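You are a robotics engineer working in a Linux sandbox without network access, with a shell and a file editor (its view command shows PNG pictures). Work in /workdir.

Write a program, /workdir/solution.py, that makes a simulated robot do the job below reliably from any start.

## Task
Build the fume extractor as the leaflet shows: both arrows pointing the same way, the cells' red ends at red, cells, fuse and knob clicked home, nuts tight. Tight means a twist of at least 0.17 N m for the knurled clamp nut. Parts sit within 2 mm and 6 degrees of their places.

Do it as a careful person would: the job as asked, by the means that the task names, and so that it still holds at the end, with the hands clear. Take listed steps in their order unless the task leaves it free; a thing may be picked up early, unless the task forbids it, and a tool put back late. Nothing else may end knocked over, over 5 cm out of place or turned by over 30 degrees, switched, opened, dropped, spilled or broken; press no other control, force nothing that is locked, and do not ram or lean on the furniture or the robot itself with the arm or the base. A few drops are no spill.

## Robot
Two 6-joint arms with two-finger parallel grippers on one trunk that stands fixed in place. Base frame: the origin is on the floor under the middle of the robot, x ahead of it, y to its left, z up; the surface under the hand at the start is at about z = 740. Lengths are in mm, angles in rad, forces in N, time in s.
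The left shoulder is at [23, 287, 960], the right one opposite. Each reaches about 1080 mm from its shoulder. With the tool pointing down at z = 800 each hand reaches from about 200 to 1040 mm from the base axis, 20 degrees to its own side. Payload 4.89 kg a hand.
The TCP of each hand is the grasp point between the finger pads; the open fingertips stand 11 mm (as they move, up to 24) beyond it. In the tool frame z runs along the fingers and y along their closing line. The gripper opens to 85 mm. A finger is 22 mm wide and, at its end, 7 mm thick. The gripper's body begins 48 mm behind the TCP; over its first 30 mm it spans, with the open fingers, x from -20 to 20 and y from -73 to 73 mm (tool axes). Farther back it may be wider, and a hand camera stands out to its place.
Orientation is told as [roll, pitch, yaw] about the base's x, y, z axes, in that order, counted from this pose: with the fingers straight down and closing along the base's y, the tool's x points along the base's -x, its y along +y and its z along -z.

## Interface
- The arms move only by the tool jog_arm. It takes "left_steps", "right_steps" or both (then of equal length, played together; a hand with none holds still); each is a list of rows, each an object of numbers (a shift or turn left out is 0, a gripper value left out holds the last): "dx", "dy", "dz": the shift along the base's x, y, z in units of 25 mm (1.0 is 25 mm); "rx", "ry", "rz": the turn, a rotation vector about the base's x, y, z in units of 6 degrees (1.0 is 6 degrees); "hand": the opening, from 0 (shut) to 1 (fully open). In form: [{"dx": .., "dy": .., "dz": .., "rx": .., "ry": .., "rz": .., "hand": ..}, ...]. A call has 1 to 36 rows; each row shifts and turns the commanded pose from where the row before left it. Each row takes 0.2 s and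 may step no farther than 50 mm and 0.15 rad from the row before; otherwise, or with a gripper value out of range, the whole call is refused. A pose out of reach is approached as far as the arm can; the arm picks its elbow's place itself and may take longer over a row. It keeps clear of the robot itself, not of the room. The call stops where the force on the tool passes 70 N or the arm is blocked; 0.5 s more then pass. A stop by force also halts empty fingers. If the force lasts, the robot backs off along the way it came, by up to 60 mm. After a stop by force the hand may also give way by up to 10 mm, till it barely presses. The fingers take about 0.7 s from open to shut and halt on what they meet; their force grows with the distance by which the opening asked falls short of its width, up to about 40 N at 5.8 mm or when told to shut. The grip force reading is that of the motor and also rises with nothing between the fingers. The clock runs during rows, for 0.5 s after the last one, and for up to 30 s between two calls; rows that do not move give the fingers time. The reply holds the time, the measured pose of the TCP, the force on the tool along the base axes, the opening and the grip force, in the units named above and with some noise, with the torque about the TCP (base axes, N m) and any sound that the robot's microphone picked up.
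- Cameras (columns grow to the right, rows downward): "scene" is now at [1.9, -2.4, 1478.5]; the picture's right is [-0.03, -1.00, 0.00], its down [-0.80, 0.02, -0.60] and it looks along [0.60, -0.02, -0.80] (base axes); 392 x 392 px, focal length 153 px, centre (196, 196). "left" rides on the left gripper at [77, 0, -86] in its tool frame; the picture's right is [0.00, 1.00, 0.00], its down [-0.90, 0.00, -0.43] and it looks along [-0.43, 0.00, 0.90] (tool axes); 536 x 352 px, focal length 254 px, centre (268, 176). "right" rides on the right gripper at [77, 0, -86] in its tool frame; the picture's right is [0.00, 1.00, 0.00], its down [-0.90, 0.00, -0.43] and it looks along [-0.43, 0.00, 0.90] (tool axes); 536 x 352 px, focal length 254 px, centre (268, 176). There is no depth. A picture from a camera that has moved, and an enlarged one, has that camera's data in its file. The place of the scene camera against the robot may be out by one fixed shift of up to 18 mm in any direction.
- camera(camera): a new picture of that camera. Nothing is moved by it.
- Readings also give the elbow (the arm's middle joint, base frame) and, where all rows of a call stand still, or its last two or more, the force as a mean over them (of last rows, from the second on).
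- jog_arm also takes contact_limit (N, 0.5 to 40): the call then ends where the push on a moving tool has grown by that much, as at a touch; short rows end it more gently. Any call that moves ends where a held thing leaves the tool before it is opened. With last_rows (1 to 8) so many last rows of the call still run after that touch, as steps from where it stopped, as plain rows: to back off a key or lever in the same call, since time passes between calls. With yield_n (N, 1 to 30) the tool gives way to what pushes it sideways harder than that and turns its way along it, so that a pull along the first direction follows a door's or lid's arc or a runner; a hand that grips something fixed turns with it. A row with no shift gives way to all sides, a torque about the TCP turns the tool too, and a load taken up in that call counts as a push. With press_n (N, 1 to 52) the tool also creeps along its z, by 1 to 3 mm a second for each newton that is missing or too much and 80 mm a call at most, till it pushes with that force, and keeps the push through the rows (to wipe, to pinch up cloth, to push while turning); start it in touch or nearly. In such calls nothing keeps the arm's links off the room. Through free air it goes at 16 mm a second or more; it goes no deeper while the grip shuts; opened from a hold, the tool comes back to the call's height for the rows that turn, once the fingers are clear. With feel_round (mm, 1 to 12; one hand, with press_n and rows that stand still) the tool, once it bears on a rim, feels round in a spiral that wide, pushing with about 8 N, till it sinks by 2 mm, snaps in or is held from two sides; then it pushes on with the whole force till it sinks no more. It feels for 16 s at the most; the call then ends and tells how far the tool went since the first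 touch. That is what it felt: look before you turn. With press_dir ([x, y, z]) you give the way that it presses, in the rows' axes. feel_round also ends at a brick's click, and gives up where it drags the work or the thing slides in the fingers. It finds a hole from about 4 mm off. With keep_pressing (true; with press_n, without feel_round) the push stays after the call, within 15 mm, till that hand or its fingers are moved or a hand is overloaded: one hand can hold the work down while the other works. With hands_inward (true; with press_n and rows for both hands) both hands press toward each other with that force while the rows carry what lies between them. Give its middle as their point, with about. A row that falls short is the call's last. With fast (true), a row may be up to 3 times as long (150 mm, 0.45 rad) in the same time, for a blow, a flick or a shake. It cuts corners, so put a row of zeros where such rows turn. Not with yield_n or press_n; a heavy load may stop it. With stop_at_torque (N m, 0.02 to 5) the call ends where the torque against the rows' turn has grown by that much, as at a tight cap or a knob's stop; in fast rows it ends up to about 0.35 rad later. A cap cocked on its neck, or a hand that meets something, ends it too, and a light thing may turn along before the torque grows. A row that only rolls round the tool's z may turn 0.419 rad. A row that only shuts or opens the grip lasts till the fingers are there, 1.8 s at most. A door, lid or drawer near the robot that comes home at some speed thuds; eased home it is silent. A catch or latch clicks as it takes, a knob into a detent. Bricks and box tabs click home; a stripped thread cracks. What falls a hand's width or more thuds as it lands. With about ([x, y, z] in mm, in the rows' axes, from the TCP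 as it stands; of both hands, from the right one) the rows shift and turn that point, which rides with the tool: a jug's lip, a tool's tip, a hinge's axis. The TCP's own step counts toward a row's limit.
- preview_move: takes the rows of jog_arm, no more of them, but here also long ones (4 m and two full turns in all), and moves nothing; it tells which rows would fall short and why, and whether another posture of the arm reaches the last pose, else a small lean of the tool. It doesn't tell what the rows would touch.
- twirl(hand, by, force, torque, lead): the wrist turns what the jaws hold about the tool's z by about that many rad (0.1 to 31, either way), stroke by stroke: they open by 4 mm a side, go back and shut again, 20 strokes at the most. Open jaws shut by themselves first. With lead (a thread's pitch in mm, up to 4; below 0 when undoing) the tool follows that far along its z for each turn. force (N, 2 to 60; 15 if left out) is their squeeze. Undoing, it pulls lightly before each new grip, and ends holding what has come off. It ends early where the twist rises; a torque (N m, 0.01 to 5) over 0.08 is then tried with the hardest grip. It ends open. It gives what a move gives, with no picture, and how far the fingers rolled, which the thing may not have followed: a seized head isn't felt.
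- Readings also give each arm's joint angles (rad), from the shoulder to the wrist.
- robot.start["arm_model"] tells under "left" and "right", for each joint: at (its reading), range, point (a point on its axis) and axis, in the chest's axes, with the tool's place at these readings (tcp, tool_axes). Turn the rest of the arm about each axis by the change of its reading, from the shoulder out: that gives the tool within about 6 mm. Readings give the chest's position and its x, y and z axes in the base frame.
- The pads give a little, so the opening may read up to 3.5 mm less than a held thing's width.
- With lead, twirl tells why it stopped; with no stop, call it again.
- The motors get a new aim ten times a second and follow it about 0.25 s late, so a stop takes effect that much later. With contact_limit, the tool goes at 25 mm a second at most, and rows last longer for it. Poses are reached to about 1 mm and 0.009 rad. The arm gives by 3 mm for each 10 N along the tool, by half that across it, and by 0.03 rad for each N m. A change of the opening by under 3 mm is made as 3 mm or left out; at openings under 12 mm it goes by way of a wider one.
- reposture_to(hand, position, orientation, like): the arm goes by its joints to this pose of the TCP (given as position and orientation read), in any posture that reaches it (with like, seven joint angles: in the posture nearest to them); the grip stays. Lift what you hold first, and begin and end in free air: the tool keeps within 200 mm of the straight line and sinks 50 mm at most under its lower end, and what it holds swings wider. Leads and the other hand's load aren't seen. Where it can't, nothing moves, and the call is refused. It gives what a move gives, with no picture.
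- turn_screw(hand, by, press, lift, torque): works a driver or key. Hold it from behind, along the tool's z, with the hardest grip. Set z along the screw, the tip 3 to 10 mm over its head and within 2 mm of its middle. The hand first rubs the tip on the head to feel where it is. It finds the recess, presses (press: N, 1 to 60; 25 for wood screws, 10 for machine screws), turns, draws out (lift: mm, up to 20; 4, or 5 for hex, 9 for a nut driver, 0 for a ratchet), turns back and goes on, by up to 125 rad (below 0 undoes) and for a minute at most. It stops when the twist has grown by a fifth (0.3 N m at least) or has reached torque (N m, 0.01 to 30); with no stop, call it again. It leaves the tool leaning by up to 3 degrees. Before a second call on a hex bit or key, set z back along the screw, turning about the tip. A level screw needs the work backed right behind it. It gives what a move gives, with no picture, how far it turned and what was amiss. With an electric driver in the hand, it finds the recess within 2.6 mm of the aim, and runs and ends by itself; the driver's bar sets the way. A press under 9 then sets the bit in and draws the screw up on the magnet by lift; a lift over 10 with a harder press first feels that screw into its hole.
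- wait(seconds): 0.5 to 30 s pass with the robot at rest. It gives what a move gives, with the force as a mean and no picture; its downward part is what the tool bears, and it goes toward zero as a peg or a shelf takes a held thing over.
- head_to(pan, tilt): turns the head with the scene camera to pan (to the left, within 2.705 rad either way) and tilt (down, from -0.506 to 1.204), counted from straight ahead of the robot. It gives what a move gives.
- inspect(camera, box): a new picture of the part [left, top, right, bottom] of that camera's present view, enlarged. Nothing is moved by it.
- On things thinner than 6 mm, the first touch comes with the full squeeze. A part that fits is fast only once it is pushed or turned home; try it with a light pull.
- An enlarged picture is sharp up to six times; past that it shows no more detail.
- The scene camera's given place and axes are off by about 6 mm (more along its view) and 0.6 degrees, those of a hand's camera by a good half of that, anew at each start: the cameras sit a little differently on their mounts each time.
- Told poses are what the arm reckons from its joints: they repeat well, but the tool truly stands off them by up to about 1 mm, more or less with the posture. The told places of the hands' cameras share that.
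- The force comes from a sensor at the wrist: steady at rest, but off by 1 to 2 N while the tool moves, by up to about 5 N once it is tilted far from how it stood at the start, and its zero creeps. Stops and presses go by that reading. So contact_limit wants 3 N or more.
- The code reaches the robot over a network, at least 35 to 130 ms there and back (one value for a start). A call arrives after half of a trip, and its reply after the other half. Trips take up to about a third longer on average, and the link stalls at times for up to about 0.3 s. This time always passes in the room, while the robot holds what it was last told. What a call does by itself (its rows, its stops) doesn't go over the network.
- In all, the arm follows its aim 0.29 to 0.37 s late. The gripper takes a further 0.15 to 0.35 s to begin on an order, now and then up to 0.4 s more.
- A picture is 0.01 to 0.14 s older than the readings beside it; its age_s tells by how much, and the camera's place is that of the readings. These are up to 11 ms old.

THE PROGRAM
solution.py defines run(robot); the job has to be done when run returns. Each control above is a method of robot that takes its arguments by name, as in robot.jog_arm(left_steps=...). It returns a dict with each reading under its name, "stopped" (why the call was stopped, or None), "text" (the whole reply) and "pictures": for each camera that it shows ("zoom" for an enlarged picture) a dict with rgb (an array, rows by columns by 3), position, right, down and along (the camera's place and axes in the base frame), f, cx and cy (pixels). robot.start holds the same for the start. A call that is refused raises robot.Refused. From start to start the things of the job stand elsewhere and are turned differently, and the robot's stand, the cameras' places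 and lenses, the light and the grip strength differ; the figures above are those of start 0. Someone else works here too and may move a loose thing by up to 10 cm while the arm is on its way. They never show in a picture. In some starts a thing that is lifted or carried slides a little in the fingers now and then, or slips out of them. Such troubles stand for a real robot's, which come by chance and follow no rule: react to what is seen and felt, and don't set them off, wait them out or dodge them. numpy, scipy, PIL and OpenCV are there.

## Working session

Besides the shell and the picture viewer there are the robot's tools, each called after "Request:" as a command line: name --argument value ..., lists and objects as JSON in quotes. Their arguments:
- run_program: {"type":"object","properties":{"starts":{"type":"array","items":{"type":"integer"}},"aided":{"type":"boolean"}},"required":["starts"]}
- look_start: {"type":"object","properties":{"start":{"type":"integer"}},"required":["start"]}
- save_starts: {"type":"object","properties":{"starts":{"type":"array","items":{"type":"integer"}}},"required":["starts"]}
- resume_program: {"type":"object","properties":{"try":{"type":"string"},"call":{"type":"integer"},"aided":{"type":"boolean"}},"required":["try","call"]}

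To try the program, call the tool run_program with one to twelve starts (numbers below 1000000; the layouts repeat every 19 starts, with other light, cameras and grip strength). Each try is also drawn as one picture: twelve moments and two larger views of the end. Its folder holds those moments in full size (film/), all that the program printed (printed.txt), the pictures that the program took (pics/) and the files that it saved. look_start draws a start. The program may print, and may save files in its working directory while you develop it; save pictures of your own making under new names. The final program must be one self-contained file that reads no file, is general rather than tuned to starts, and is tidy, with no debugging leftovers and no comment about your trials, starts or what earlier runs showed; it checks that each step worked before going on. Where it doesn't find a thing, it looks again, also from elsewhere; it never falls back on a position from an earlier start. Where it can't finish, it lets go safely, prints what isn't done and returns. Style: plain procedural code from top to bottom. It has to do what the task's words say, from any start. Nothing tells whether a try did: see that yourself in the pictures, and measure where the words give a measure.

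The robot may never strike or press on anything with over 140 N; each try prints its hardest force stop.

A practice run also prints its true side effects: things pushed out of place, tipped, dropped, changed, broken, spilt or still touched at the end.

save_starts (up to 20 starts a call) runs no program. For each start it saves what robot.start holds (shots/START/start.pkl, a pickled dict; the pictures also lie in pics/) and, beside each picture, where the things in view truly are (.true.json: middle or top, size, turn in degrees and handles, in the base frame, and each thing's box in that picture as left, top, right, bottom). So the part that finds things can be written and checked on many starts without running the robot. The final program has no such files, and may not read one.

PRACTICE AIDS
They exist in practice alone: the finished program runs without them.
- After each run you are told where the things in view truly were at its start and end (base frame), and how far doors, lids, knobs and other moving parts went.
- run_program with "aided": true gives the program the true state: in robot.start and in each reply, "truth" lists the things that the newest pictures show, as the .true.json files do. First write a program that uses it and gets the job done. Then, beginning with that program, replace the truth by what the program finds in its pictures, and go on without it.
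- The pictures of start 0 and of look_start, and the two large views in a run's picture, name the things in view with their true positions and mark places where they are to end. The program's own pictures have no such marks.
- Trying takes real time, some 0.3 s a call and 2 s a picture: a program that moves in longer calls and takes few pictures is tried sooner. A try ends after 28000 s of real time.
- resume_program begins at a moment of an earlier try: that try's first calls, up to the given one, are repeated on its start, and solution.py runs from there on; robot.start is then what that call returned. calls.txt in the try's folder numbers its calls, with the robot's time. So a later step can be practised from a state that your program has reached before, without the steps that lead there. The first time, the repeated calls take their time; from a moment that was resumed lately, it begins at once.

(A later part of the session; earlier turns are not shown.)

```bash
cd /workdir; cat src/a_geom.py src/ba_parts.py
```

```text
import functools
import itertools
from types import SimpleNamespace

import cv2
import numpy as np
from scipy.optimize import least_squares
from scipy.spatial import ConvexHull
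from scipy.spatial.distance import cdist
from scipy.spatial.transform import Rotation

X, Y, Z = np.eye(3)
TABLE = 740.0
S = SimpleNamespace()  # the robot, its last readings, and what is known of the scene
MOUNT = {}  # for each camera, how it truly sits against its told pose


# ---------------------------------------------------------------- poses (4 x 4, mm)

def frame(p=(0, 0, 0), R=None):
    T = np.eye(4)
    T[:3, 3] = p
    if R is not None:
        T[:3, :3] = R
    return T


def turn(axis, degrees):
    """A pose that turns about an axis through the origin."""
    return frame(R=Rotation.from_rotvec(unit(axis) * np.radians(degrees)).as_matrix())


def shift(x=0.0, y=0.0, z=0.0):
    return frame((x, y, z))


def nudge(step):
    """The pose for three shifts and a rotation vector."""
    return frame(step[:3], Rotation.from_rotvec(step[3:]).as_matrix())


def difference(T):
    """The three shifts and the rotation vector of a pose."""
    return np.r_[T[:3, 3], Rotation.from_matrix(T[:3, :3]).as_rotvec()]


def inv(T):
    return frame(-T[:3, :3].T @ T[:3, 3], T[:3, :3].T)


def carry(T, points):
    return np.asarray(points, float) @ T[:3, :3].T + T[:3, 3]


def unit(v):
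    v = np.asarray(v, float)
    return v / np.maximum(np.linalg.norm(v, axis=-1, keepdims=True), 1e-9)


def angle(a, b):
    return np.degrees(np.arccos(np.clip(unit(a) @ unit(b), -1, 1)))


def axes(p, y, z):
    """The pose at p with this z axis, its y axis as near to y as can be."""
    z = unit(z)
    x = unit(np.cross(y, z))
    return frame(p, np.stack([x, np.cross(z, x), z], 1))


# ---------------------------------------------------------------- shapes

def box(x0, x1, y0, y1, z0, z1):
    return np.array(list(itertools.product((x0, x1), (y0, y1), (z0, z1))), float)


def ring(radius, z, x=0.0, y=0.0, sides=32):
    a = np.arange(sides) * 2 * np.pi / sides
    return np.stack([x + radius * np.cos(a), y + radius * np.sin(a), np.full(sides, float(z))], 1)


def rod(radius, z0, z1, x=0.0, y=0.0, sides=32):
    return np.r_[ring(radius, z0, x, y, sides), ring(radius, z1, x, y, sides)]


def oblong(x0, x1, y0, y1, z):
    return np.array([(x0, y0, z), (x1, y0, z), (x1, y1, z), (x0, y1, z)], float)


def shape(solids, marks=(), spacing=1.5, plain=()):
    """A model from convex solids and flat marks (outline, normal), with points along its edges.
    The plain solids only hide things: their edges are not looked for."""
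    edges, planes = [], []
    for count, corners in enumerate(list(solids) + list(plain)):
        hull = ConvexHull(corners)
        planes.append(np.unique(hull.equations.round(6), axis=0))
        normals = hull.equations[:, :3]
        for i, neighbours in enumerate(hull.neighbors if count < len(solids) else ()):
            for k, j in enumerate(neighbours):
                bend = normals[i] @ normals[j]
                if j > i and bend < 0.99999:
                    a, b = corners[np.delete(hull.simplices[i], k)]
                    edges.append((a, b, normals[i], normals[j], bend < 0.75))
    for outline, normal in marks:
        edges += [(a, b, normal, normal, True) for a, b in zip(outline, np.roll(outline, -1, 0))]
    rows = []
    for a, b, n1, n2, sharp in edges:
        n = max(1, int(np.linalg.norm(b - a) / spacing))
        rows += [np.r_[a + (b - a) * (k + 0.5) / n, unit(b - a), n1, n2, sharp] for k in range(n)]
    rows = np.array(rows).reshape(-1, 13)
    corners = list(solids) + list(plain)
    middles = np.array([c.mean(0) for c in corners])
    return SimpleNamespace(corners=corners, planes=planes, middles=middles, points=rows[:, :3], along=rows[:, 3:6],
                           radii=np.array([np.linalg.norm(c - m, axis=1).max() for c, m in zip(corners, middles)]),
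                           n1=rows[:, 6:9], n2=rows[:, 9:12], sharp=rows[:, 12] > 0, hull=np.vstack(corners))


def hidden(model, T, points, eye, margin=-0.15):
    """Which points the model at pose T hides from the eye."""
    local, eye = carry(inv(T), points), carry(inv(T), eye)
    out = np.zeros(len(points), bool)
    middle = local.mean(0)
    share = np.clip((model.middles - middle) @ (eye - middle) / np.sum((eye - middle) ** 2), 0, 1)
    apart = np.linalg.norm(model.middles - middle - share[:, None] * (eye - middle), axis=1) - model.radii - margin
    for k in np.flatnonzero(apart < np.linalg.norm(local - middle, axis=1).max()):
        planes = model.planes[k]
        start = local @ planes[:, :3].T + planes[:, 3] - margin
        end = planes[:, :3] @ eye + planes[:, 3] - margin
        near = np.flatnonzero(~((start > 0) & (end > 0)).any(1) & ~out)
        start = start[near]
        cross = start / np.where(np.abs(start - end) < 1e-9, 1e-9, start - end)
        out[near] = np.where(start > 0, cross, 0).max(1) < np.where(end > 0, cross, 1).min(1)
    return out


def skin(solid, count=120):
    """Points spread over a convex solid's surface, with their normals."""
    hull = ConvexHull(solid)
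    a, b, c = np.moveaxis(solid[hull.simplices], 1, 0)
    area = np.cumsum(np.linalg.norm(np.cross(b - a, c - a), axis=1))
    k = np.arange(count) + 0.5
    face = np.searchsorted(area, k / count * area[-1])
    u, v = np.sqrt(k * 0.7549 % 1)[:, None], (k * 0.5698 % 1)[:, None]
    return a[face] * (1 - u) + b[face] * u * (1 - v) + c[face] * u * v, hull.equations[face, :3]


def block(x, y, half_x, half_y, height):
    return box(x - half_x, x + half_x, y - half_y, y + half_y, 0, height)


def rounded(half_x, half_y, radius, z0, z1):
    return np.array([(sx * (half_x - radius + radius * np.cos(a)), sy * (half_y - radius + radius * np.sin(a)), z)
                     for sx in (-1, 1) for sy in (-1, 1) for a in np.radians([0, 22.5, 45, 67.5, 90]) for z in (z0, z1)])


def along_y(points):
    """The same shape with its y and z changed over."""
    return np.asarray(points, float)[:, [0, 2, 1]]


def arrow(tail, neck, point, shaft, head, z):
    return np.array([(shaft, tail, z), (shaft, neck, z), (head, neck, z), (0, point, z),
                     (-head, neck, z), (-shaft, neck, z), (-shaft, tail, z)], float)


# ---------------------------------------------------------------- the housing and its board
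# Housing axes: the origin lies under its middle, x runs from the cells to the duct, the air goes to -y.
# The board's axes are the same, lower by the housing's feet.

DUCT_X, DUCT_TOP, FLOOR, FEET, BOARD = 32.0, 64.75, 4.0, 0.9, 10.0
SLOTS = [(-63.4, 3), (-35.6, 25), (-4.4, 10), (21.4, 14), (45.1, 6), (63.4, 3)]
STUDS = [(-7.4, -57.9), (71.4, 57.9)]
HOLDERS = [(-28.0, 36.0), (-61.0, 36.0)]
SHAFT, SOCKET = (-50.0, -58.0), (-50.0, -28.0)
RACK = [(-124, 10), (-80, 3), (-30, 25), (22, 6), (66, 3), (112, 14)]
RACK_Y = 160.0


def housing_model():
    solids = [box(-79.7, 80, -77.7, 77.7, 0, FLOOR), box(-75.5, -24.3, -75.5, -12.4, FLOOR, 23.6),
              box(-4.6, 4.6, -12, 12, 23.6, 32) + (*SOCKET, 0), np.r_[rod(3, 23.6, 34.5, *SHAFT, 16), ring(2.3, 35.3, *SHAFT, 16)]]
    ends = [-71.25] + [y + side * (thick / 2 + 0.33) for y, thick in SLOTS for side in (-1, 1)] + [71.25]
    for side in (-1, 1):
        rib, wall, outside = DUCT_X + side * np.array([26.4, 30.4, 34.45])
        solids.append(box(wall, outside, -71.25, 71.25, FLOOR, DUCT_TOP))
        solids += [np.r_[box(rib, wall, a, b, FLOOR, 61.5), oblong(rib, wall, a + 1.6, b - 1.6, 64.55)]
                   for a, b in zip(ends[::2], ends[1::2])]
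    for x, y in STUDS:
        solids += [rod(7, FLOOR, DUCT_TOP + 0.2, x, y), rod(2.45, DUCT_TOP, 72.2, x, y, 16)]
    marks = [(carry(shift(-2.45, 0, 45.3) @ turn(Y, -90), arrow(22, -4.2, -22.3, 4.2, 11.5, 0)), -X)]
    marks += [(oblong(-0.55, 0.55, y - 2.7, y + 2.7, 32) + (*SOCKET, 0), Z) for y in (-4.6, 4.6)]
    for x, y in HOLDERS:
        for side in (-1, 1):
            solids.append(box(x - 10.7, x + 10.7, y + side * 33.35, y + side * 36.85, FLOOR, 22.85))
            solids += [box(x + side * 9.8, x + side * 12.4, y + at - 2.85, y + at + 2.85, FLOOR, 17.6) for at in (-24, 24)]
        marks += [(oblong(x - 3.3, x + 3.3, 21.45, 23.15, FLOOR), Z), (oblong(x - 0.85, x + 0.85, 19, 25.6, FLOOR), Z)]
    return shape(solids, marks, spacing=2.0)


def board_model():
    """The board with its rack, cradles, rests and stops."""
    solids = [box(-152, 148, -220, 220, -BOARD, 0), block(-124, -40, 6, 13, 8)]
    for side in (-1, 1):
        solids += [block(x + side * (thick / 2 + 2.6), RACK_Y, 1.9, 21.8, 13) for x, thick in RACK]
        solids.append(block(66 + side * 36, -160, 4, 30, 8))
        for other in (-1, 1):
            solids += [block(x + other * 11.1, -160 + side * 24, 1.45, 3, 13) for x in (-78, -38)]
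            solids += [block(side * 83.6, other * 51, 3, 10, 6), block(side * 52, other * 81.5, 10, 3, 6)]
        solids += [block(x, -160 + side * 24, 9.7, 3, 3.5) for x in (-78, -38)]
    return shape([], plain=solids)


HOUSING, FIXTURES = housing_model(), board_model()
RAISED = shape([], plain=FIXTURES.corners[1:])
LEAFLET = shape([], plain=[np.r_[oblong(160, 400, -270, 270, -BOARD), oblong(340, 400, -270, 270, 270)]])


# ---------------------------------------------------------------- the gripper, in the tool's axes

FULL_OPENING, PAD_HALF = 85.0, 11.0
CAMERA = axes((76.6, 0, -86.2), (-0.9028, 0, -0.43), (-0.43, 0, 0.9028))


def fingertip(opening):
    """How far the fingertips stand beyond the TCP."""
    return np.sqrt(57.5 ** 2 - (opening / 2 - 5.7) ** 2) - 33.15


def both_sides(solids):
    return [solid * (1, side, 1) for solid in solids for side in (-1, 1)]


def crust(solids, spacing):
    """Points all over the solids' faces and edges."""
    faces = [skin(solid, int(ConvexHull(solid).area / (1.5 * spacing) ** 2))[0] for solid in solids]
    return np.vstack([*solids, *faces, shape(solids, spacing=spacing).points])


@functools.cache
def gripper(opening):
    """The hand at an opening: its pads as a camera sees them, what of it blocks the view, and points that must stay clear."""
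    y, z = opening / 2, fingertip(opening)
    outline = [(x, z - 37.3) for x in (-PAD_HALF, PAD_HALF)]
    outline += [(side * (6 + 5 * np.cos(a)), z - 5 + 5 * np.sin(a)) for side in (-1, 1) for a in np.radians([0, 30, 60, 90])]
    pads = [np.array([(u, y + depth, v) for u, v in outline for depth in layer]) for layer in ((0, 1.55), (1.55, 6.6))]
    elbow = 62 + 0.14 * opening
    fingers = [box(-PAD_HALF, PAD_HALF, y, y + 7, z - 37.5, z),
               np.r_[oblong(-7, 7, y + 6, y + 13, z - 6.5), box(-8, 8, y + 3, y + 32, z - 56, z - 44)]]
    links = [np.r_[box(-15, 15, y + 1, y + 14, z - 50, z - 37), box(-20, 20, 8, 21, -82, -66)],
             np.r_[box(-13, 13, y + 20, y + 33, z - 56, z - 44), box(-17, 17, 40, elbow, -86, -60)]]
    body = [np.r_[oblong(-20, 20, -22, 22, -48), box(-20, 20, -42, 42, -101, -76)], rod(39, -165, -101, sides=16),
            box(-58, -32, -18, 18, -120, -82), box(36, 70, -8, 8, -126, -100),
            np.array([(u, side * 15, v) for u, v in ((63, -94), (87, -82), (99, -105), (77, -115)) for side in (-1, 1)], float)]
    return SimpleNamespace(pads=shape(both_sides(pads), spacing=1.0), blind=shape([], plain=both_sides(fingers + links) + body[:1]),
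                           fingers=crust(both_sides(fingers), 2.0), body=crust(both_sides(links) + body, 6.0),
                           whole=shape([], plain=both_sides(fingers + links) + body))
```

```bash
cd /workdir; cat src/bb_kinds.py src/ca_fit.py src/cb_find.py
```

```text
# ---------------------------------------------------------------- the loose parts, each in the axes it has when built in

def spins(axis, count):
    return [turn(axis, 360 * k / count) for k in range(count)]


def upright(up):
    """The turn that brings this axis of a part to the top."""
    return inv(axes((0, 0, 0), X if abs(up[1]) > 0.9 else Y, up))


def patch(points, normal):
    return np.asarray(points, float), np.tile(normal, (len(points), 1))


def hold(tip, closing, approach, width, cost=0.0, give=2):
    """A way to hold a part, with either finger on either side. G is the tool's pose in the part's axes.
    tip: where the middle of the fingers' ends comes. give: how much higher they may take it."""
    return [SimpleNamespace(G=axes(tip, side * closing, approach) @ shift(z=-fingertip(width)), width=width, cost=cost,
                            give=give, low=False) for side in (1, -1)]


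def leaning(corner, closing, up, toward, degrees, width, cost, low=False):
    """A hold for turning a part over: the hand leans from up toward another axis, its pads' lowest corner at corner.
    low: the corner must come as near to the ground as it can."""
    s, c = np.sin(np.radians(degrees)), np.cos(np.radians(degrees))
    holds = hold(corner + PAD_HALF * (s * up - c * toward), closing, -c * up - s * toward, width, cost)
    for way in holds:
        way.low = low
    return holds


def rolling(ground, up, radius, degrees, cost):
    """A leaning hold that stays clear of the ground both while a round part stands on this end and while it lies."""
    corner = (ground + 1.3 * up) * Z + (2 * PAD_HALF * np.cos(np.radians(degrees)) - radius + 1.3) * Y
    return leaning(corner, X, up * Z, Y, degrees, 2 * radius, cost)


def kind(name, model, paint, alike, ups, holds, round_about=None, thick=None, berths=(), shows=1.0, fallen=()):
    """paint: colours with the spots that show them. alike: the turns that leave the part as it was.
    ups: the axes that may point up when it is set down, the best first. fallen: others that may after a fall.
    round_about: the axis of a round part. thick: that of a plate.
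    berths: its poses in the places that the board has for it. shows: the share of its edges that stand out."""
    middle = (model.hull.min(0) + model.hull.max(0)) / 2
    size = np.ptp(model.hull, axis=0).max()
    rests, turns = [], np.array(alike)[:, :3, :3]
    for up, yaw in itertools.product([*ups, *fallen], range(0, 360, 10 if size > 50 else 15)):
        rest = turn(Z, yaw) @ upright(up)
        if all(np.einsum("ij,kij->k", other[:3, :3].T @ rest[:3, :3], turns).max() < 2.99 for other in rests):
            rests.append(rest)
    return SimpleNamespace(name=name, model=model, paint=paint, alike=alike, ups=ups, rests=rests, holds=holds,
                           round_about=round_about, thick=thick, berths=berths, shows=shows, middle=middle, size=size,
                           crust=crust(model.corners, min(4.0, size / 10)))


def in_rack(thick):
    return [shift(x, RACK_Y, 30) @ turn(Z, 90) for x, gap in RACK if gap == thick]


def plate_kind(name, thick, colour, inner):
    body = box(-30, 30, -thick / 2, thick / 2, -30, 30)
    marks = [(along_y(outline) + side * thick / 2 * Y, side * Y) for outline in inner for side in (-1, 1)]
    points, normals = skin(body, 500)
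    rim = np.abs(points[:, [0, 2]]).max(1) > 26.5
    holds = hold(15 * Z, Y, -Z, thick, give=10)
    for degrees in (40, 50):
        holds += leaning(25 * Z + (1 - thick / 2) * Y, X, Y, Z, degrees, 60, 40, low=thick < 8)
    return kind(name, shape([body], marks), [(colour, points[rim], normals[rim])],
                [a @ b for a in spins(Y, 4) for b in spins(Z, 2)], [Z, Y], holds, thick=thick, berths=in_rack(thick))


def fan_kind():
    body = along_y(rounded(30, 30, 2.3, -12.5, 12.5))
    marks = [(carry(side, arrow(10.6, -1.95, -10.8, 1.8, 5.55, 30)), side[:3, 2]) for side in spins(Y, 4)]
    marks += [(along_y(ring(radius, side * 12.5)), side * Y) for radius, side in ((27.85, 1), (27.85, -1), (11, -1))]
    paint = [("black", *skin(body)), ("white", *patch(along_y(ring(6, -12.5, sides=8)), -Y)),
             ("black", *patch(along_y(ring(6, 12.5, sides=8)), Y))]
    for side in spins(Y, 4):
        head = np.array([(-3, -3.6, 30), (3, -3.6, 30), (0, -6, 30)])
        paint += [("white", *patch(carry(side, head), side[:3, 2])),
                  ("black", *patch(carry(side, head[:2] * (1.3, -1, 1)), side[:3, 2]))]
    holds = hold(17 * Z, Y, -Z, 25, give=4)
    for side, degrees in itertools.product((-1, 1), (35, 45, 55)):
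        holds += leaning(14 * Z - side * 7 * Y, X, side * Y, Z, degrees, 60, 10)
    return kind("fan", shape([body], marks), paint, spins(Y, 4), [Z, Y, -Y], holds, berths=in_rack(25))


def cell_kind():
    red, purple = along_y(rod(9.25, -31.85, -22.3)), along_y(rod(9.25, -22.3, 31.85))
    model = shape([red, purple], [(along_y(ring(6.85, 31.85)), Y)], 1.2, plain=[along_y(rod(3.9, -33.2, -31.85, sides=8))])
    holds = [way for along in (0, -5, 5) for way in hold(along * Y - 4.5 * Z, X, -Z, 18.5, abs(along), give=1)]
    return kind("cell", model, [("purple", *skin(purple)), ("red", *skin(red))], spins(Y, 36), [Z], holds, Y)


def fuse_kind():
    body = box(-2.3, 2.3, -9.4, 9.4, 6.5, 18.5)
    blades = [box(-0.33, 0.33, y - 2.6, y + 2.6, 0, 6.5) for y in (-4.6, 4.6)]
    holds = hold(9 * Z, X, -Z, 5) + hold((-1.3, 0, 12.5), Y, -X, 19, 30)
    for degrees in (30, 38, 45):
        holds += leaning(np.array([-1.3, 0, 16.5]), Y, X, Z, degrees, 19, degrees / 3, low=True)
    return kind("fuse", shape([body] + blades, spacing=0.7), [("yellow", *skin(body))], spins(Z, 2), [X, Z], holds, fallen=[Y, -Z])


def knob_kind():
    body = np.r_[rod(9.8, 0, 15.3), ring(9.3, 15.8)]
    paint = [("red", *skin(body)), ("red", *patch(ring(1.5, 15.8, sides=6), Z)), ("hole", *patch(ring(1.5, 0, sides=6), -Z))]
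    holds = hold(4 * Z, X, -Z, 20, give=4)
    for ground, up, degrees in ((0, 1, 60), (0, 1, 45), (15.8, -1, 60), (15.8, -1, 45)):
        holds += rolling(ground, up, 10, degrees, 10)
    return kind("knob", shape([body], [(ring(3.15, 0, sides=16), -Z)], 0.8), paint, spins(Z, 24), [Z, X, -Z], holds, Z)


def nut_kind():
    body, hub = carry(turn(Z, 15), rod(12, 6, 16, sides=12)), rod(6.5, 0, 6)
    marks = [(ring(2.8, 0, sides=16), -Z), (ring(2.8, 16, sides=16), Z)]
    holds = hold(6 * Z, X, -Z, 23.2, give=3) + rolling(0, 1, 11.6, 45, 10) + rolling(0, 1, 11.6, 55, 10)
    holds += rolling(16, -1, 11.6, 60, 10) + rolling(16, -1, 11.6, 54, 16)
    return kind("nut", shape([body, hub], marks, 0.8), [("dark", *skin(body)), ("dark", *skin(hub))],
                spins(Z, 12), [Z, X, -Z], holds, Z, fallen=[unit((6, 0, 5.1))])


def cover_kind():
    plate, handle = rounded(47.45, 71.45, 5, 0, 4), box(-6, 6, -19.8, 19.8, 4, 25.6)
    marks = [(ring(2.9, 4, side * 39.45, side * 57.9, 16), Z) for side in (-1, 1)]
    return kind("cover", shape([plate, handle], marks, 2.0), [("grey", *skin(plate))], spins(Z, 2), [Z],
                hold(8 * Z, X, -Z, 12, give=4) + hold(8 * Z, Y, -Z, 40, 5, give=4),
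                berths=[shift(66, -160, 8) @ turn(Z, 90)], shows=0.82)


FRAME = [oblong(-26, 26, -26, 26, 0)]
FAN, CELL, FUSE, KNOB, NUT, COVER = fan_kind(), cell_kind(), fuse_kind(), knob_kind(), nut_kind(), cover_kind()
DUST = plate_kind("dust filter", 6, "blue", FRAME)
PLEATED = plate_kind("pleated filter", 14, "pale", FRAME)
CARBON = plate_kind("carbon filter", 10, "green", FRAME)
GUARD = plate_kind("wire guard", 3, "plain", [ring(radius, 0) for radius in (27, 20.7, 14.1)])

# ---------------------------------------------------------------- fitting models to pictures

def eye_of(view):
    """The true pose of the camera that took the view."""
    return view.told @ MOUNT[view.camera]


def project(view, points):
    local = carry(inv(eye_of(view)), points)
    return local[..., :2] / np.maximum(local[..., 2:], 1.0) * view.f + view.middle


def sight(view, pixel):
    """The camera's place and the direction of the ray through a pixel."""
    eye = eye_of(view)
    flat = (np.asarray(pixel, float) - view.middle) / view.f
    return eye[:3, 3], unit(np.concatenate([flat, np.ones_like(flat[..., :1])], -1) @ eye[:3, :3].T)


def on_level(view, pixel, height):
    origin, ray = sight(view, pixel)
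    return origin + ray * ((height - origin[2]) / np.minimum(ray[..., 2:], -1e-3))


def inside(view, pixels, border=3):
    return ((pixels > border) & (pixels < np.array(view.rgb.shape[1::-1]) - border)).all(-1)


def sample(image, pixels):
    where = (pixels - 0.5).astype(np.float32)
    return cv2.remap(image, where[..., 0], where[..., 1], cv2.INTER_LINEAR, borderMode=cv2.BORDER_REPLICATE)


def unhidden(view, points, index, others):
    """Those of the indices whose points the view shows."""
    index = index[inside(view, project(view, points[index]))]
    for model, pose, margin in [(model, pose, -0.15) for model, pose in others] + view.blinds:
        if len(index):
            index = index[~hidden(model, pose, points[index], eye_of(view)[:3, 3], margin)]
    return index


def edges_in_view(model, T, view, others=(), most=10 ** 6):
    """The indices of the model's edge points that the view should show."""
    to_eye = unit(carry(inv(T), eye_of(view)[:3, 3]) - model.points)
    a, b = (model.n1 * to_eye).sum(1), (model.n2 * to_eye).sum(1)
    shown = (a * b < 0) | (model.sharp & (np.minimum(a, b) > 0))
    index = np.flatnonzero(shown & (np.abs((model.along * to_eye).sum(1)) < 0.96))
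    return unhidden(view, carry(T, model.points), index[::1 + len(index) // most], [(model, T), *others])


def find_edges(model, T, view, index, reach):
    """Looks across each edge, up to reach mm, for a step in colour.
    Gives the picture's normals, the pixels found and how clear each step is."""
    points = carry(T, model.points[index])
    pixels = project(view, points)
    along = unit(project(view, points + 0.1 * model.along[index] @ T[:3, :3].T) - pixels)
    across = along[:, ::-1] * (-1, 1)
    per_mm = view.f / np.linalg.norm(T[:3, 3] - view.told[:3, 3])
    span = max(2.0, reach * per_mm)
    step = max(0.5, span / 14)
    offsets = np.arange(-np.ceil(span / step) - 3, np.ceil(span / step) + 3.5) * step
    line = pixels[:, None] + offsets[None, :, None] * across[:, None]
    side = max(1.0, 0.45 * per_mm)
    profile = sum(sample(view.smooth, line + k * side * along[:, None]) for k in (-1, -0.5, 0, 0.5, 1)) / 5
    slope = np.linalg.norm(profile[:, 4:] + profile[:, 3:-1] - profile[:, 1:-3] - profile[:, :-4], axis=2) / 2
    offsets = offsets[3:-3]
    before, here, after = slope[:, :-2], slope[:, 1:-1], slope[:, 2:]
    worth = np.where((here >= before) & (here > after), np.sqrt(here), 0) * np.exp(-(offsets / span) ** 2)
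    best = worth.argmax(1)
    before, here, after = (s[np.arange(len(best)), best] for s in (before, here, after))
    found = offsets[best] + step * np.clip(0.5 * (before - after) / np.minimum(before + after - 2 * here, -1e-6), -0.5, 0.5)
    clear = np.where(worth.max(1) > 0, np.clip(here / view.grain - 1, 0, 2) / 2, 0)
    return across, pixels + found[:, None] * across, clear


def edge_errors(view, points, across, found):
    """Each edge's error in mm, and the direction in which its point must move to change it."""
    eye = eye_of(view)
    local = carry(inv(eye), points)
    normal = np.c_[across, -(across * (found - view.middle)).sum(1) / view.f]
    normal = unit(normal)
    return (local * normal).sum(1), normal @ eye[:3, :3].T


def fit(model, T, views, slack, reaches=(4, 2, 1, 0.6), others=(), pivot=np.eye(4)):
    """Moves the pose T till the model's edges lie on those in the views.
    slack: how far (mm, degrees) it may be expected to move, in the axes that the pivot has in the model."""
    T, pivot = nudge(difference(T)), nudge(difference(pivot))
    start = T @ pivot
    stiff = 1 / np.r_[slack[:3], np.radians(slack[3:])] ** 2
    support = 0.0
    for reach in reaches:
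        shown = [(view, edges_in_view(model, T, view, others)) for view in views]
        shown = [(view, index) for view, index in shown if len(index)]
        if not shown:
            break
        points = carry(inv(pivot), np.vstack([model.points[index] for _, index in shown]))
        for _ in range(2):
            found = [find_edges(model, T, view, index, reach) for view, index in shown]
            clear = np.concatenate([f[2] for f in found])
            for width in (1.0, 0.7, 0.5):
                parts = [edge_errors(view, carry(T, model.points[index]), f[0], f[1])
                         for (view, index), f in zip(shown, found)]
                error = np.concatenate([p[0] for p in parts])
                normal = np.vstack([p[1] for p in parts]) @ (T @ pivot)[:3, :3]
                J = np.c_[normal, np.cross(points, normal)]
                weight = clear / (1 + (error / (0.6 * width * reach)) ** 2) ** 2 / (0.6 * max(reach, 0.8)) ** 2
                pull = J.T @ (weight * error) + stiff * difference(inv(start) @ T @ pivot)
                T = T @ pivot @ nudge(-np.linalg.solve((J.T * weight) @ J + np.diag(stiff), pull)) @ inv(pivot)
        support = float(np.mean(clear * np.exp(-(error / 0.45) ** 2)))
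    return SimpleNamespace(T=T, support=support, count=sum(len(index) for _, index in shown))


# ---------------------------------------------------------------- recognising a part

COLOURS = {  # hue (degrees) with its tolerance, saturation from and to, brightness from and to (the table's is about 1)
    "red": (0, 13, 0.42, 1, 0.2, 9), "orange": (24, 10, 0.5, 1, 0.3, 9), "yellow": (50, 12, 0.45, 1, 0.35, 9),
    "green": (130, 30, 0.28, 1, 0.2, 9), "blue": (219, 14, 0.45, 1, 0.25, 9), "purple": (257, 18, 0.36, 1, 0.2, 9),
    "black": (0, 180, 0, 0.45, 0, 0.47), "dark": (0, 180, 0, 0.45, 0, 0.58), "grey": (0, 180, 0, 0.35, 0.28, 0.64),
    "white": (0, 180, 0, 0.22, 0.55, 9),
    "pale": (0, 180, 0, 0.13, 0.62, 9), "plain": (0, 180, 0, 0.3, 0.4, 9), "hole": (0, 180, 0, 1, 0, 0.48),
    "cloth": (0, 180, 0.35, 1, 0.1, 9)}


def tint(view, colour):
    """Where the view shows the colour."""
    if colour not in view.maps:
        hue, within, least, most, dark, bright = COLOURS[colour]
        h, s, v = cv2.split(cv2.cvtColor(view.smooth / 190, cv2.COLOR_RGB2HSV))
        v /= np.clip(np.percentile(v[::4, ::4], 85), 0.95, 1.4)
        found = (np.abs((h - hue + 180) % 360 - 180) <= within) & (s >= least) & (s <= most) & (v >= dark) & (v <= bright)
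        view.maps[colour] = found.astype(np.float32)
    return view.maps[colour]


def edge_maps(view, width):
    """For eight directions, where an edge that faces that way lies within about width pixels."""
    width = int(np.clip(round(width), 1, 12))
    if width not in view.maps:
        image = cv2.GaussianBlur(view.smooth, (0, 0), 0.3 + 0.15 * width)
        dx, dy = (cv2.Sobel(image, cv2.CV_32F, *order) / 8 for order in ((1, 0), (0, 1)))
        xx, yy, xy = (dx * dx).sum(2), (dy * dy).sum(2), (dx * dy).sum(2)
        strength = np.sqrt(xx + yy) * (1.5 + 0.15 * width) / view.grain
        strength = np.clip(strength - 1, 0, None) / (strength + 2)
        facing = np.arctan2(2 * xy, xx - yy)
        disc = cv2.getStructuringElement(cv2.MORPH_ELLIPSE, (width // 2 * 2 + 1,) * 2)
        maps = np.array([cv2.GaussianBlur(cv2.dilate(strength * np.clip(np.cos(facing - k * np.pi / 4), 0, 1) ** 2, disc),
                                          (0, 0), 0.5 * width) for k in range(8)], np.float32)
        view.maps[width] = maps - 0.6 * maps.mean(0)
    return view.maps[width]


def cells_of(view, points, shifts):
    """The picture's cell for each point under each shift, as a flat index."""
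    eye, (rows, columns) = eye_of(view), view.rgb.shape[:2]
    local = carry(inv(eye), points).astype(np.float32).T[:, None] + (shifts @ eye[:3, :3]).astype(np.float32).T[:, :, None]
    u, v = local[:2] * (view.f / np.maximum(local[2], 1)) + view.middle[:, None, None].astype(np.float32)
    return np.clip(v, 0, rows - 1).astype(int) * columns + np.clip(u, 0, columns - 1).astype(int)


def colour_match(paint, model, T, views, shifts, others):
    """For each shift, how well the views show the model's colours where they should."""
    total, weights = np.zeros(len(shifts)), 1e-6
    if not paint:
        return total
    points, normals = (np.vstack([p[k] for p in paint]) for k in (1, 2))
    group = np.concatenate([[k] * len(p[1]) for k, p in enumerate(paint)])
    points, normals = carry(T, points), normals @ T[:3, :3].T
    for view in views:
        facing = (unit(view.told[:3, 3] - points) * normals).sum(1)
        index = unhidden(view, points, np.flatnonzero(facing > 0.15), [(model, T), *others])
        for k in np.unique(group[index]):
            spots = index[group[index] == k][:40]
            weight = (2.0 if k == 0 else 1.0) * facing[spots].mean() * min(1.0, len(spots) / min(8, len(paint[k][1])))
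            total += weight * tint(view, paint[k][0]).ravel()[cells_of(view, points[spots], shifts)].mean(1)
            weights += weight
    return total / weights


def match(model, paint, T, views, step, counts, others=(), along=np.eye(3)):
    """Tries the pose under a grid of shifts along three axes. Gives the best score with its pose."""
    shifts = step * np.stack(np.meshgrid(*[np.arange(-n, n + 1) for n in counts]), -1).reshape(-1, 3) @ along.T
    total, seen = np.zeros(len(shifts)), 10
    for view in views:
        index = edges_in_view(model, T, view, others, most=240)
        if len(index):
            points = carry(T, model.points[index])
            run = project(view, points + 0.1 * model.along[index] @ T[:3, :3].T) - project(view, points)
            facing = np.round(np.arctan2(run[:, 0], -run[:, 1]) / (np.pi / 8)).astype(int) % 8
            maps = edge_maps(view, step * view.f / np.linalg.norm(T[:3, 3] - view.told[:3, 3]))
            total += maps.ravel()[cells_of(view, points, shifts) + facing * maps[0].size].sum(1)
            seen += len(index)
    score = total / seen
    best = np.argsort(-score)[:150]
    score = score[best] + 0.4 * colour_match(paint, model, T, views, shifts[best], others)
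    return score.max(), frame(shifts[best[score.argmax()]]) @ T


def about(point, change, T):
    """The pose T turned about a point."""
    return frame(point) @ change @ frame(-np.asarray(point)) @ T


def settle(kind, T, views, others, slack=(3, 3, 3, 8, 8, 8), reaches=(2.5, 1.5, 1, 0.6), pivot=None):
    """Fits a part from near its pose, and rates the result by edges and colours."""
    found = fit(kind.model, T, views, slack, reaches, others, frame(kind.middle) if pivot is None else pivot)
    found.colour = colour_match(kind.paint, kind.model, found.T, views, np.zeros((1, 3)), others)[0]
    found.worth = found.support / kind.shows * min(1.0, found.count / 60) * found.colour
    return found


def recognise(kind, poses, views, others, spread=5):
    """The best poses of the part that can be reached from these rough ones."""
    step = 1.5 + kind.size / 45
    rough = [match(kind.model, kind.paint, T, views, step, (spread, spread, 3), others) for T in poses]
    fits = []
    for score, T in sorted(rough, key=lambda r: -r[0])[:4]:
        for degrees in (9, 9, 4):
            middle = carry(T, kind.middle)
            near = [T] + [about(middle, turn(axis, side * degrees), T) for axis in (X, Y, Z) for side in (-1, 1)]
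            score, T = max((match(kind.model, kind.paint, N, views, step * 0.6, (2, 2, 2), others) for N in near),
                           key=lambda r: r[0])
        fits.append(settle(kind, T, views, others))
    return fits


def best_of(finds):
    return max(finds, key=lambda found: found.worth)


def lying_at(kind, place):
    """The poses in which the part might lie with its middle over a place on a surface."""
    poses = [rest @ frame(-kind.middle) for rest in kind.rests]
    return [frame(place - Z * carry(T, kind.model.hull)[:, 2].min()) @ T for T in poses]
```

```bash
cd /workdir; cat src/d_arm.py src/e_room.py
```

```text
# ---------------------------------------------------------------- the arms

SIDE, OTHER = {"left": 1, "right": -1}, {"left": "right", "right": "left"}
DOWN = frame(R=np.diag([-1.0, 1.0, -1.0]))
STILL = {"dx": 0.0}
UPPER_ARM, FOREARM, WRIST_OFFSET, WRIST, HAND = 425.0, 392.0, 134.0, 100.0, 242.0


def call(name, **arguments):
    reply = getattr(S.robot, name)(**arguments)
    if "left_position" in reply:
        S.now = reply
    S.clicks += any(line.startswith("heard") and ("snap" in line or "click" in line) for line in reply["text"].splitlines())
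    return reply


def reading(hand, name):
    return np.array(S.now[hand + "_" + name], float)


def tool(hand):
    """The tool's pose, counted the way that its camera's place is."""
    R = Rotation.from_euler("xyz", reading(hand, "orientation")).as_matrix()
    return frame(reading(hand, "position") + S.offset[hand], R) @ DOWN


def opening(hand):
    return int(round(float(reading(hand, "opening"))))


def jaws(hand):
    """How far apart the pads' faces are."""
    return round(S.held.width) if S.held is not None and S.held.hand == hand else max(0, opening(hand))


def held_pose():
    return tool(S.held.hand) @ inv(S.held.G)


def shoulder_of(hand):
    return np.add(S.robot.start["arm_model"][hand]["point"][0], S.robot.start["chest position"])


def posture(hand, T):
    """How the arm stands, elbow up, with its tool at T: its angles, its links, and whether it gets there."""
    side, z, shoulder = SIDE[hand], T[:3, 2], shoulder_of(hand)
    wrist = T[:3, 3] - HAND * z
    out = wrist - shoulder
    radius = max(np.hypot(out[0], out[1]), WRIST_OFFSET)
    heading = np.arctan2(out[1], out[0]) + side * np.arcsin(WRIST_OFFSET / radius)
    ahead, across = np.array([[np.cos(heading), np.sin(heading), 0], [-np.sin(heading), np.cos(heading), 0]])
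    link = unit(np.cross(z, across))
    inner = wrist - WRIST * link
    end = inner + side * WRIST_OFFSET * across
    span = np.linalg.norm(end - shoulder)
    bend = np.arccos(np.clip((UPPER_ARM ** 2 + span ** 2 - FOREARM ** 2) / (2 * UPPER_ARM * span), -1, 1))
    rise = np.arctan2((end - shoulder)[2], (end - shoulder) @ ahead) + bend
    elbow = shoulder + UPPER_ARM * (np.cos(rise) * ahead + np.sin(rise) * Z)
    angles = np.array([heading, -np.arctan2(link[2], link @ ahead), np.arcsin(np.clip(z @ across, -1, 1)),
                       np.arctan2(np.cross(link, T[:3, 0]) @ z, -link @ T[:3, 0])])
    links = [(elbow, end), (end + side * 20 * across, inner), (inner - 20 * link, wrist), (wrist - 20 * z, wrist + 70 * z)]
    good = 240 < span < UPPER_ARM + FOREARM - 8 and radius > 260 and abs(angles[2]) < 1.25 and abs(angles[3]) < 2.88
    return SimpleNamespace(angles=angles, links=links, span=span, good=good)


def between(hand, A, B, stride):
    """Poses from A to B on a straight line, the wrist turning the way that its joints allow."""
    a, b = posture(hand, A).angles, posture(hand, B).angles
    shares = np.linspace(0, 1, 9)

    def pose(share):
        angles = a + share * (b - a)
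        R = Rotation.from_euler("ZYX", angles[:3]) * Rotation.from_rotvec(Z * angles[3])
        return frame(A[:3, 3] + share * (B - A)[:3, 3], R.as_matrix()) @ DOWN

    swing = 8 * max(np.linalg.norm(difference(inv(pose(s)) @ pose(t))[3:]) for s, t in zip(shares, shares[1:]))
    count = int(np.ceil(max(1, np.linalg.norm((B - A)[:3, 3]) / stride, swing / 0.14)))
    return [pose((k + 1) / count) for k in range(count)]


def row(A, B):
    turned = Rotation.from_matrix(B[:3, :3] @ A[:3, :3].T).as_rotvec(degrees=True)
    return dict(zip(("dx", "dy", "dz", "rx", "ry", "rz"), np.r_[(B - A)[:3, 3] / 25, turned / 6].tolist()))


def move(hand, *goals, stride=45.0, width=None, rest=0, **options):
    """Takes the tool through the goals, with a pause at each corner. Tells whether it was stopped."""
    rows, pose = [], tool(hand)
    for goal in goals:
        poses = [pose] + between(hand, pose, goal, stride)
        rows += [STILL] * bool(rows) + [row(A, B) for A, B in zip(poses, poses[1:])]
        pose = goal
    rows += [STILL] * rest
    if width is not None:
        rows[0] = dict(rows[0], hand=float(width / FULL_OPENING))
    return any(call("jog_arm", **{hand + "_steps": rows[first:first + 36]}, **options)["stopped"]
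               for first in range(0, len(rows), 36))


def set_grip(hand, width):
    call("jog_arm", **{hand + "_steps": [{"hand": float(np.clip(width / FULL_OPENING, 0, 1))}]})


def press(hand, forces):
    """Presses straight down with one force after another till something clicks, then eases off. Tells whether it clicked."""
    clicks, rows = S.clicks, {hand + "_steps": [STILL] * 7}
    for force in forces:
        if S.clicks == clicks:
            call("jog_arm", **rows, press_n=force, press_dir=[0, 0, -1])
    call("jog_arm", **rows, press_n=2, press_dir=[0, 0, -1])
    return S.clicks > clicks


# ---------------------------------------------------------------- what is in the way

MAP_CORNER, MAP_SIZE, REACHES = np.array([-480, -700]), (900, 1400), np.array([0, 1, 2, 3, 4, 6, 9])
SHARED, SIDE_WALL, BACK_WALL = 330.0, 735.0, 330.0  # how far from the board's middle an arm may go: across, outward, ahead
SHOULDER = 275.0  # how near it may come to the other arm's first axis
LINK_SKIN = 50 * np.r_[ring(1, 0, sides=10), ring(0.7, -0.7, sides=8), [-Z]]


def things(without=None):
    """The models and poses of all that is known to lie about."""
    return [(HOUSING, S.housing), (FIXTURES, S.board), (LEAFLET, S.board)] + [
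        (part.kind.model, part.T) for part in S.parts if part is not without and part.T is not None]


def map_cell(points):
    cell = np.round(np.asarray(points)[..., :2] - S.board[:2, 3] - MAP_CORNER).astype(int)
    return np.clip(cell[..., 0], 0, MAP_SIZE[0] - 1), np.clip(cell[..., 1], 0, MAP_SIZE[1] - 1)


def map_places(x, y):
    return np.stack(np.meshgrid(x, y, indexing="ij"), -1) + S.board[:2, 3] + MAP_CORNER


def table_height():
    return S.board[2, 3] - BOARD


def obstacles(without=None):
    """The height of everything, millimetre by millimetre, and the greatest height within each of the reaches."""
    heights = S.cloth + np.float32(table_height())
    for model, T in things(without):
        for corners, planes in zip(model.corners, model.planes):
            corners, normals = carry(T, corners), planes[:, :3] @ T[:3, :3].T
            x, y = map_cell(corners)
            covered = np.zeros((np.ptp(x) + 1, np.ptp(y) + 1), np.uint8)
            cv2.fillConvexPoly(covered, cv2.convexHull(np.c_[y - y.min(), x - x.min()].astype(np.int32)), 1)
            up = normals[:, 2] > 0.2
            places = map_places(np.arange(x.min(), x.max() + 1), np.arange(y.min(), y.max() + 1))
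            tops = ((normals @ T[:3, 3] - planes[:, 3])[up] - places @ normals[up, :2].T) / normals[up, 2]
            region = heights[x.min():x.max() + 1, y.min():y.max() + 1]
            np.maximum(region, covered * np.minimum(tops.min(2, initial=9999), corners[:, 2].max()), out=region)
    return np.array([cv2.dilate(heights, cv2.getStructuringElement(cv2.MORPH_ELLIPSE, (2 * r + 1,) * 2)) for r in REACHES])


def clearance(room, points):
    """About how near the points come to anything, up to the largest reach; below 0 if they are inside."""
    x, y = map_cell(points)
    above = (points[:, 2] - room[:, x, y]).min(1)
    return min(above[0], REACHES[-1], np.hypot(REACHES[:-1], np.maximum(above[1:], 0)).min())


def arm_clearance(room, hand, T, width):
    """The clearance of the gripper's body and the arm's links; below 0 also where the arm cannot or may not go."""
    arm = posture(hand, T)
    if not arm.good:
        return -1.0
    spine = np.vstack([np.linspace(a, b, 2 + int(np.linalg.norm(b - a) / 30)) for a, b in arm.links])
    points = np.r_[carry(T, gripper(width).body), (spine[:, None] + LINK_SKIN).reshape(-1, 3)]
    outward = SIDE[hand] * (points[:, 1] - S.board[1, 3])
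    if outward.min() < -SHARED or outward.max() > SIDE_WALL or points[:, 0].max() > S.board[0, 3] + BACK_WALL:
        return -1.0
    return min(clearance(room, points), np.linalg.norm((points - shoulder_of(OTHER[hand]))[:, :2], axis=1).min() - SHOULDER)


def in_free_air(room, hand, T, width, load=np.zeros((0, 3))):
    lower = shift(z=-8) @ T
    return arm_clearance(room, hand, lower, width) > 5 and clearance(room, carry(lower, np.r_[gripper(width).fingers, load])) > 8


def fly(hand, goal, width=None, rest=0):
    """Takes the tool to the goal: straight up as far as needed, across, and straight down. Tells whether it got there."""
    room, start, widest = obstacles(), tool(hand), max(jaws(hand), round(width or 0))
    load = np.zeros((0, 3)) if S.held is None else carry(inv(S.held.G), S.held.kind.crust)
    lowest = min(start[2, 3], goal[2, 3])
    for level in np.arange(lowest, max(lowest + 1, table_height() + 300), 15):
        up, over = (shift(z=max(0, level - T[2, 3])) @ T for T in (start, goal))
        if all(in_free_air(room, hand, T, widest, load) for T in [up] + between(hand, up, over, 20)):
            break
    if up[2, 3] > start[2, 3] and move(hand, up, stride=30):
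        return False
    stopped = move(hand, over, width=width, rest=rest if over[2, 3] == goal[2, 3] else 0)
    if not stopped and over[2, 3] > goal[2, 3]:
        stopped = move(hand, goal, stride=25, rest=rest)
    return not stopped and np.linalg.norm((tool(hand) - goal)[:3, 3]) < 4


def park(hand):
    """Takes the hand aside, to where its camera looks at the housing."""
    fly(hand, aimed(carry(S.board, 70 * Z), 650, -68 * SIDE[hand], 35), FULL_OPENING, rest=2)


def travel(hand, goal, width=None, rest=0):
    """Makes this the working hand, and takes it to the goal."""
    if S.working != hand:
        park(S.working)
        S.working = hand
    return fly(hand, goal, width, rest)


def approach(hand, goal, width=None):
    """Travels to the goal, the last of the way down slowly and ready to stop at a touch."""
    return travel(hand, shift(z=35) @ goal, width) and not move(hand, goal, stride=5, rest=2, contact_limit=10)


# ---------------------------------------------------------------- taking pictures

def view_of(camera, shot):
    rgb = np.asarray(shot["rgb"])
    R = Rotation.from_matrix(np.stack([shot["right"], shot["down"], shot["along"]], 1)).as_matrix()
    smooth = cv2.GaussianBlur((rgb * S.gain[camera]).astype(np.float32), (0, 0), 0.7)
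    blinds = [(gripper(jaws(OTHER[camera])).whole, tool(OTHER[camera]), 1.0), (gripper(jaws(camera)).blind, tool(camera), 1.0)]
    return SimpleNamespace(camera=camera, rgb=rgb, smooth=smooth, told=frame(shot["position"], R), f=shot["f"],
                           middle=np.array([shot["cx"], shot["cy"]]), blinds=blinds, grain=3.0, maps={})


def viewpoint(hand, T):
    """Where a picture would be taken from with the tool at T."""
    shot = S.robot.start["pictures"][hand]
    return SimpleNamespace(camera=hand, rgb=shot["rgb"], told=T @ CAMERA, f=shot["f"], middle=np.array([shot["cx"], shot["cy"]]),
                           blinds=[(gripper(jaws(hand)).blind, T, 1.0)])


def picture(hand, points=None, border=0.0):
    """A new view from a hand's camera, enlarged round the points and a border (mm) if there are any."""
    if points is None:
        shot = call("camera", camera=hand)["pictures"][hand]
    else:
        wide = viewpoint(hand, tool(hand))
        size = np.array(wide.rgb.shape[1::-1])
        pixels = np.clip(project(wide, np.vstack([points + border * step for step in (X, -X, Y, -Y, Z, -Z)])), 0, size)
        span = size * np.clip((np.ptp(pixels, axis=0) / size).max(), 1 / 6, 1)
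        corner = np.clip((pixels.min(0) + pixels.max(0) - span) / 2, 0, size - span)
        shot = call("inspect", camera=hand, box=np.r_[corner, corner + span].tolist())["pictures"]["zoom"]
    R = np.stack([shot["right"], shot["down"], shot["along"]], 1)
    S.offset[hand] = (frame(shot["position"], R) @ inv(CAMERA))[:3, 3] - reading(hand, "position")
    return view_of(hand, shot)


def aimed(point, distance, yaw, tilt=0.0):
    """The tool's pose that puts a point a little above the middle of the picture, clear of the fingers."""
    T = turn(Z, yaw) @ turn(Y, -tilt) @ DOWN
    return frame(point - carry(T @ CAMERA, (0, -0.07 * distance, distance))) @ T


def hand_for(point):
    """The hand on the point's side, or the working one if the point is near the middle."""
    aside = point[1] - S.board[1, 3]
    return S.working if abs(aside) < 100 else "left" if aside > 0 else "right"


def look_at(part):
    """Two close views of the part's place, from well apart directions."""
    point, size = carry(part.T, part.kind.middle), part.kind.size
    hand, room, others, views, used = hand_for(point), obstacles(), things(part), [], []
    spots = point + 0.3 * size * np.r_[ring(1, 0, sides=6), [Z]]
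    for _ in range(2):
        options = []
        for yaw, tilt, distance in itertools.product(range(-150, 151, 30), (0, 15), (150 + size, 210 + size)):
            T = aimed(point, distance, yaw, tilt)
            if all(abs(yaw - other) >= 60 for other in used) and in_free_air(room, hand, T, jaws(hand)):
                shown = len(unhidden(viewpoint(hand, T), spots, np.arange(len(spots)), others))
                swing = abs(abs(yaw - used[-1]) - 90) if used else abs(yaw)
                options.append((swing - 30 * shown + distance - tilt, yaw, T))
        if not options:
            break
        _, yaw, T = min(options, key=lambda option: option[0])
        used.append(yaw)
        travel(hand, T, rest=2)
        views.append(picture(hand, spots, 0.45 * size + 8))
    return views


# ---------------------------------------------------------------- finding the housing and truing the cameras

def biggest_blob(mask):
    count, labels, stats, middles = cv2.connectedComponentsWithStats(mask.astype(np.uint8))
    return middles[1 + stats[1:, cv2.CC_STAT_AREA].argmax()] if count > 1 else None


def pads_seen(hand):
    """The pose of the hand's own pads in its camera."""
    pads = gripper(opening(hand)).pads
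    view = picture(hand, carry(tool(hand), pads.hull), 9)
    view.blinds = []
    rough = match(pads, [("black", *skin(pads.corners[0])), ("black", *skin(pads.corners[1]))], tool(hand), [view], 1.2, (6, 6, 6))[1]
    found = fit(pads, rough, [view], (4, 4, 4, 0.4, 0.4, 0.4), (2, 1.2, 0.7, 0.5))
    return SimpleNamespace(seen=inv(eye_of(view)) @ found.T, told=view.told, support=found.support)


def housing_in(view, step, slack):
    """Fits the housing to the view, from about where it was; with a step (mm), after a search round that place."""
    others = things()[1:] + ([] if S.held is None else [(S.held.kind.model, held_pose())])
    rough = match(HOUSING, (), S.housing, [view], step, (4, 4, 4), others)[1] if step else S.housing
    found = fit(HOUSING, rough, [view], slack, (2.5, 1.5, 1, 0.6), others)
    return SimpleNamespace(T=found.T, seen=inv(eye_of(view)) @ found.T, told=view.told, support=found.support)


def housing_seen(hand, step, slack):
    return housing_in(picture(hand, carry(S.housing, HOUSING.hull), 10), step, slack)


def check_housing():
    """Measures the housing's small play anew with the working hand's camera. Tells whether it is still there."""
    S.housing = S.sites[S.working]
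    found = housing_seen(S.working, 0, (0.07, 0.07, 0.05, 0.02, 0.02, 0.04))
    if found.support > 0.25:
        S.housing = found.T
    return found.support > 0.25


def side_views(points):
    """The waiting hand's view of the points, set right by where it shows the housing."""
    view = picture(OTHER[S.working], np.r_[points, carry(S.housing, HOUSING.hull)], 6)
    found = housing_in(view, 1.5, (3, 3, 3, 0.3, 0.3, 0.3))
    view.told = S.housing @ inv(found.T) @ view.told
    return [view] if found.support > 0.25 else []


def true_camera(hand, pads, sightings):
    """Sets the camera's mount so that it sees the pads on the hand, and the housing in one place from everywhere."""
    ray = axes(5 * Z, Y, 5 * Z - CAMERA[:3, 3])

    def errors(x):
        mount, housing = nudge(x[:6]), S.housing @ nudge(x[6:])
        rows = [x[:6] / (5, 5, 5, 0.008, 0.008, 0.008)]
        rows += [difference(inv(ray) @ CAMERA @ mount @ p.seen @ ray) / (0.1, 0.1, 0.6, 0.01, 0.01, 0.01) for p in pads]
        rows += [difference(inv(housing) @ s.told @ mount @ s.seen) / (0.5, 0.5, 0.6, 0.003, 0.003, 0.002) for s in sightings]
        return np.concatenate(rows)

    x = least_squares(errors, np.zeros(12), loss="soft_l1", x_scale=np.tile(np.repeat([1, 0.005], 3), 2)).x
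    MOUNT[hand] = nudge(x[:6])
    S.housing = S.sites[hand] = S.housing @ nudge(x[6:])
    S.board = S.housing @ shift(z=-FEET)
```

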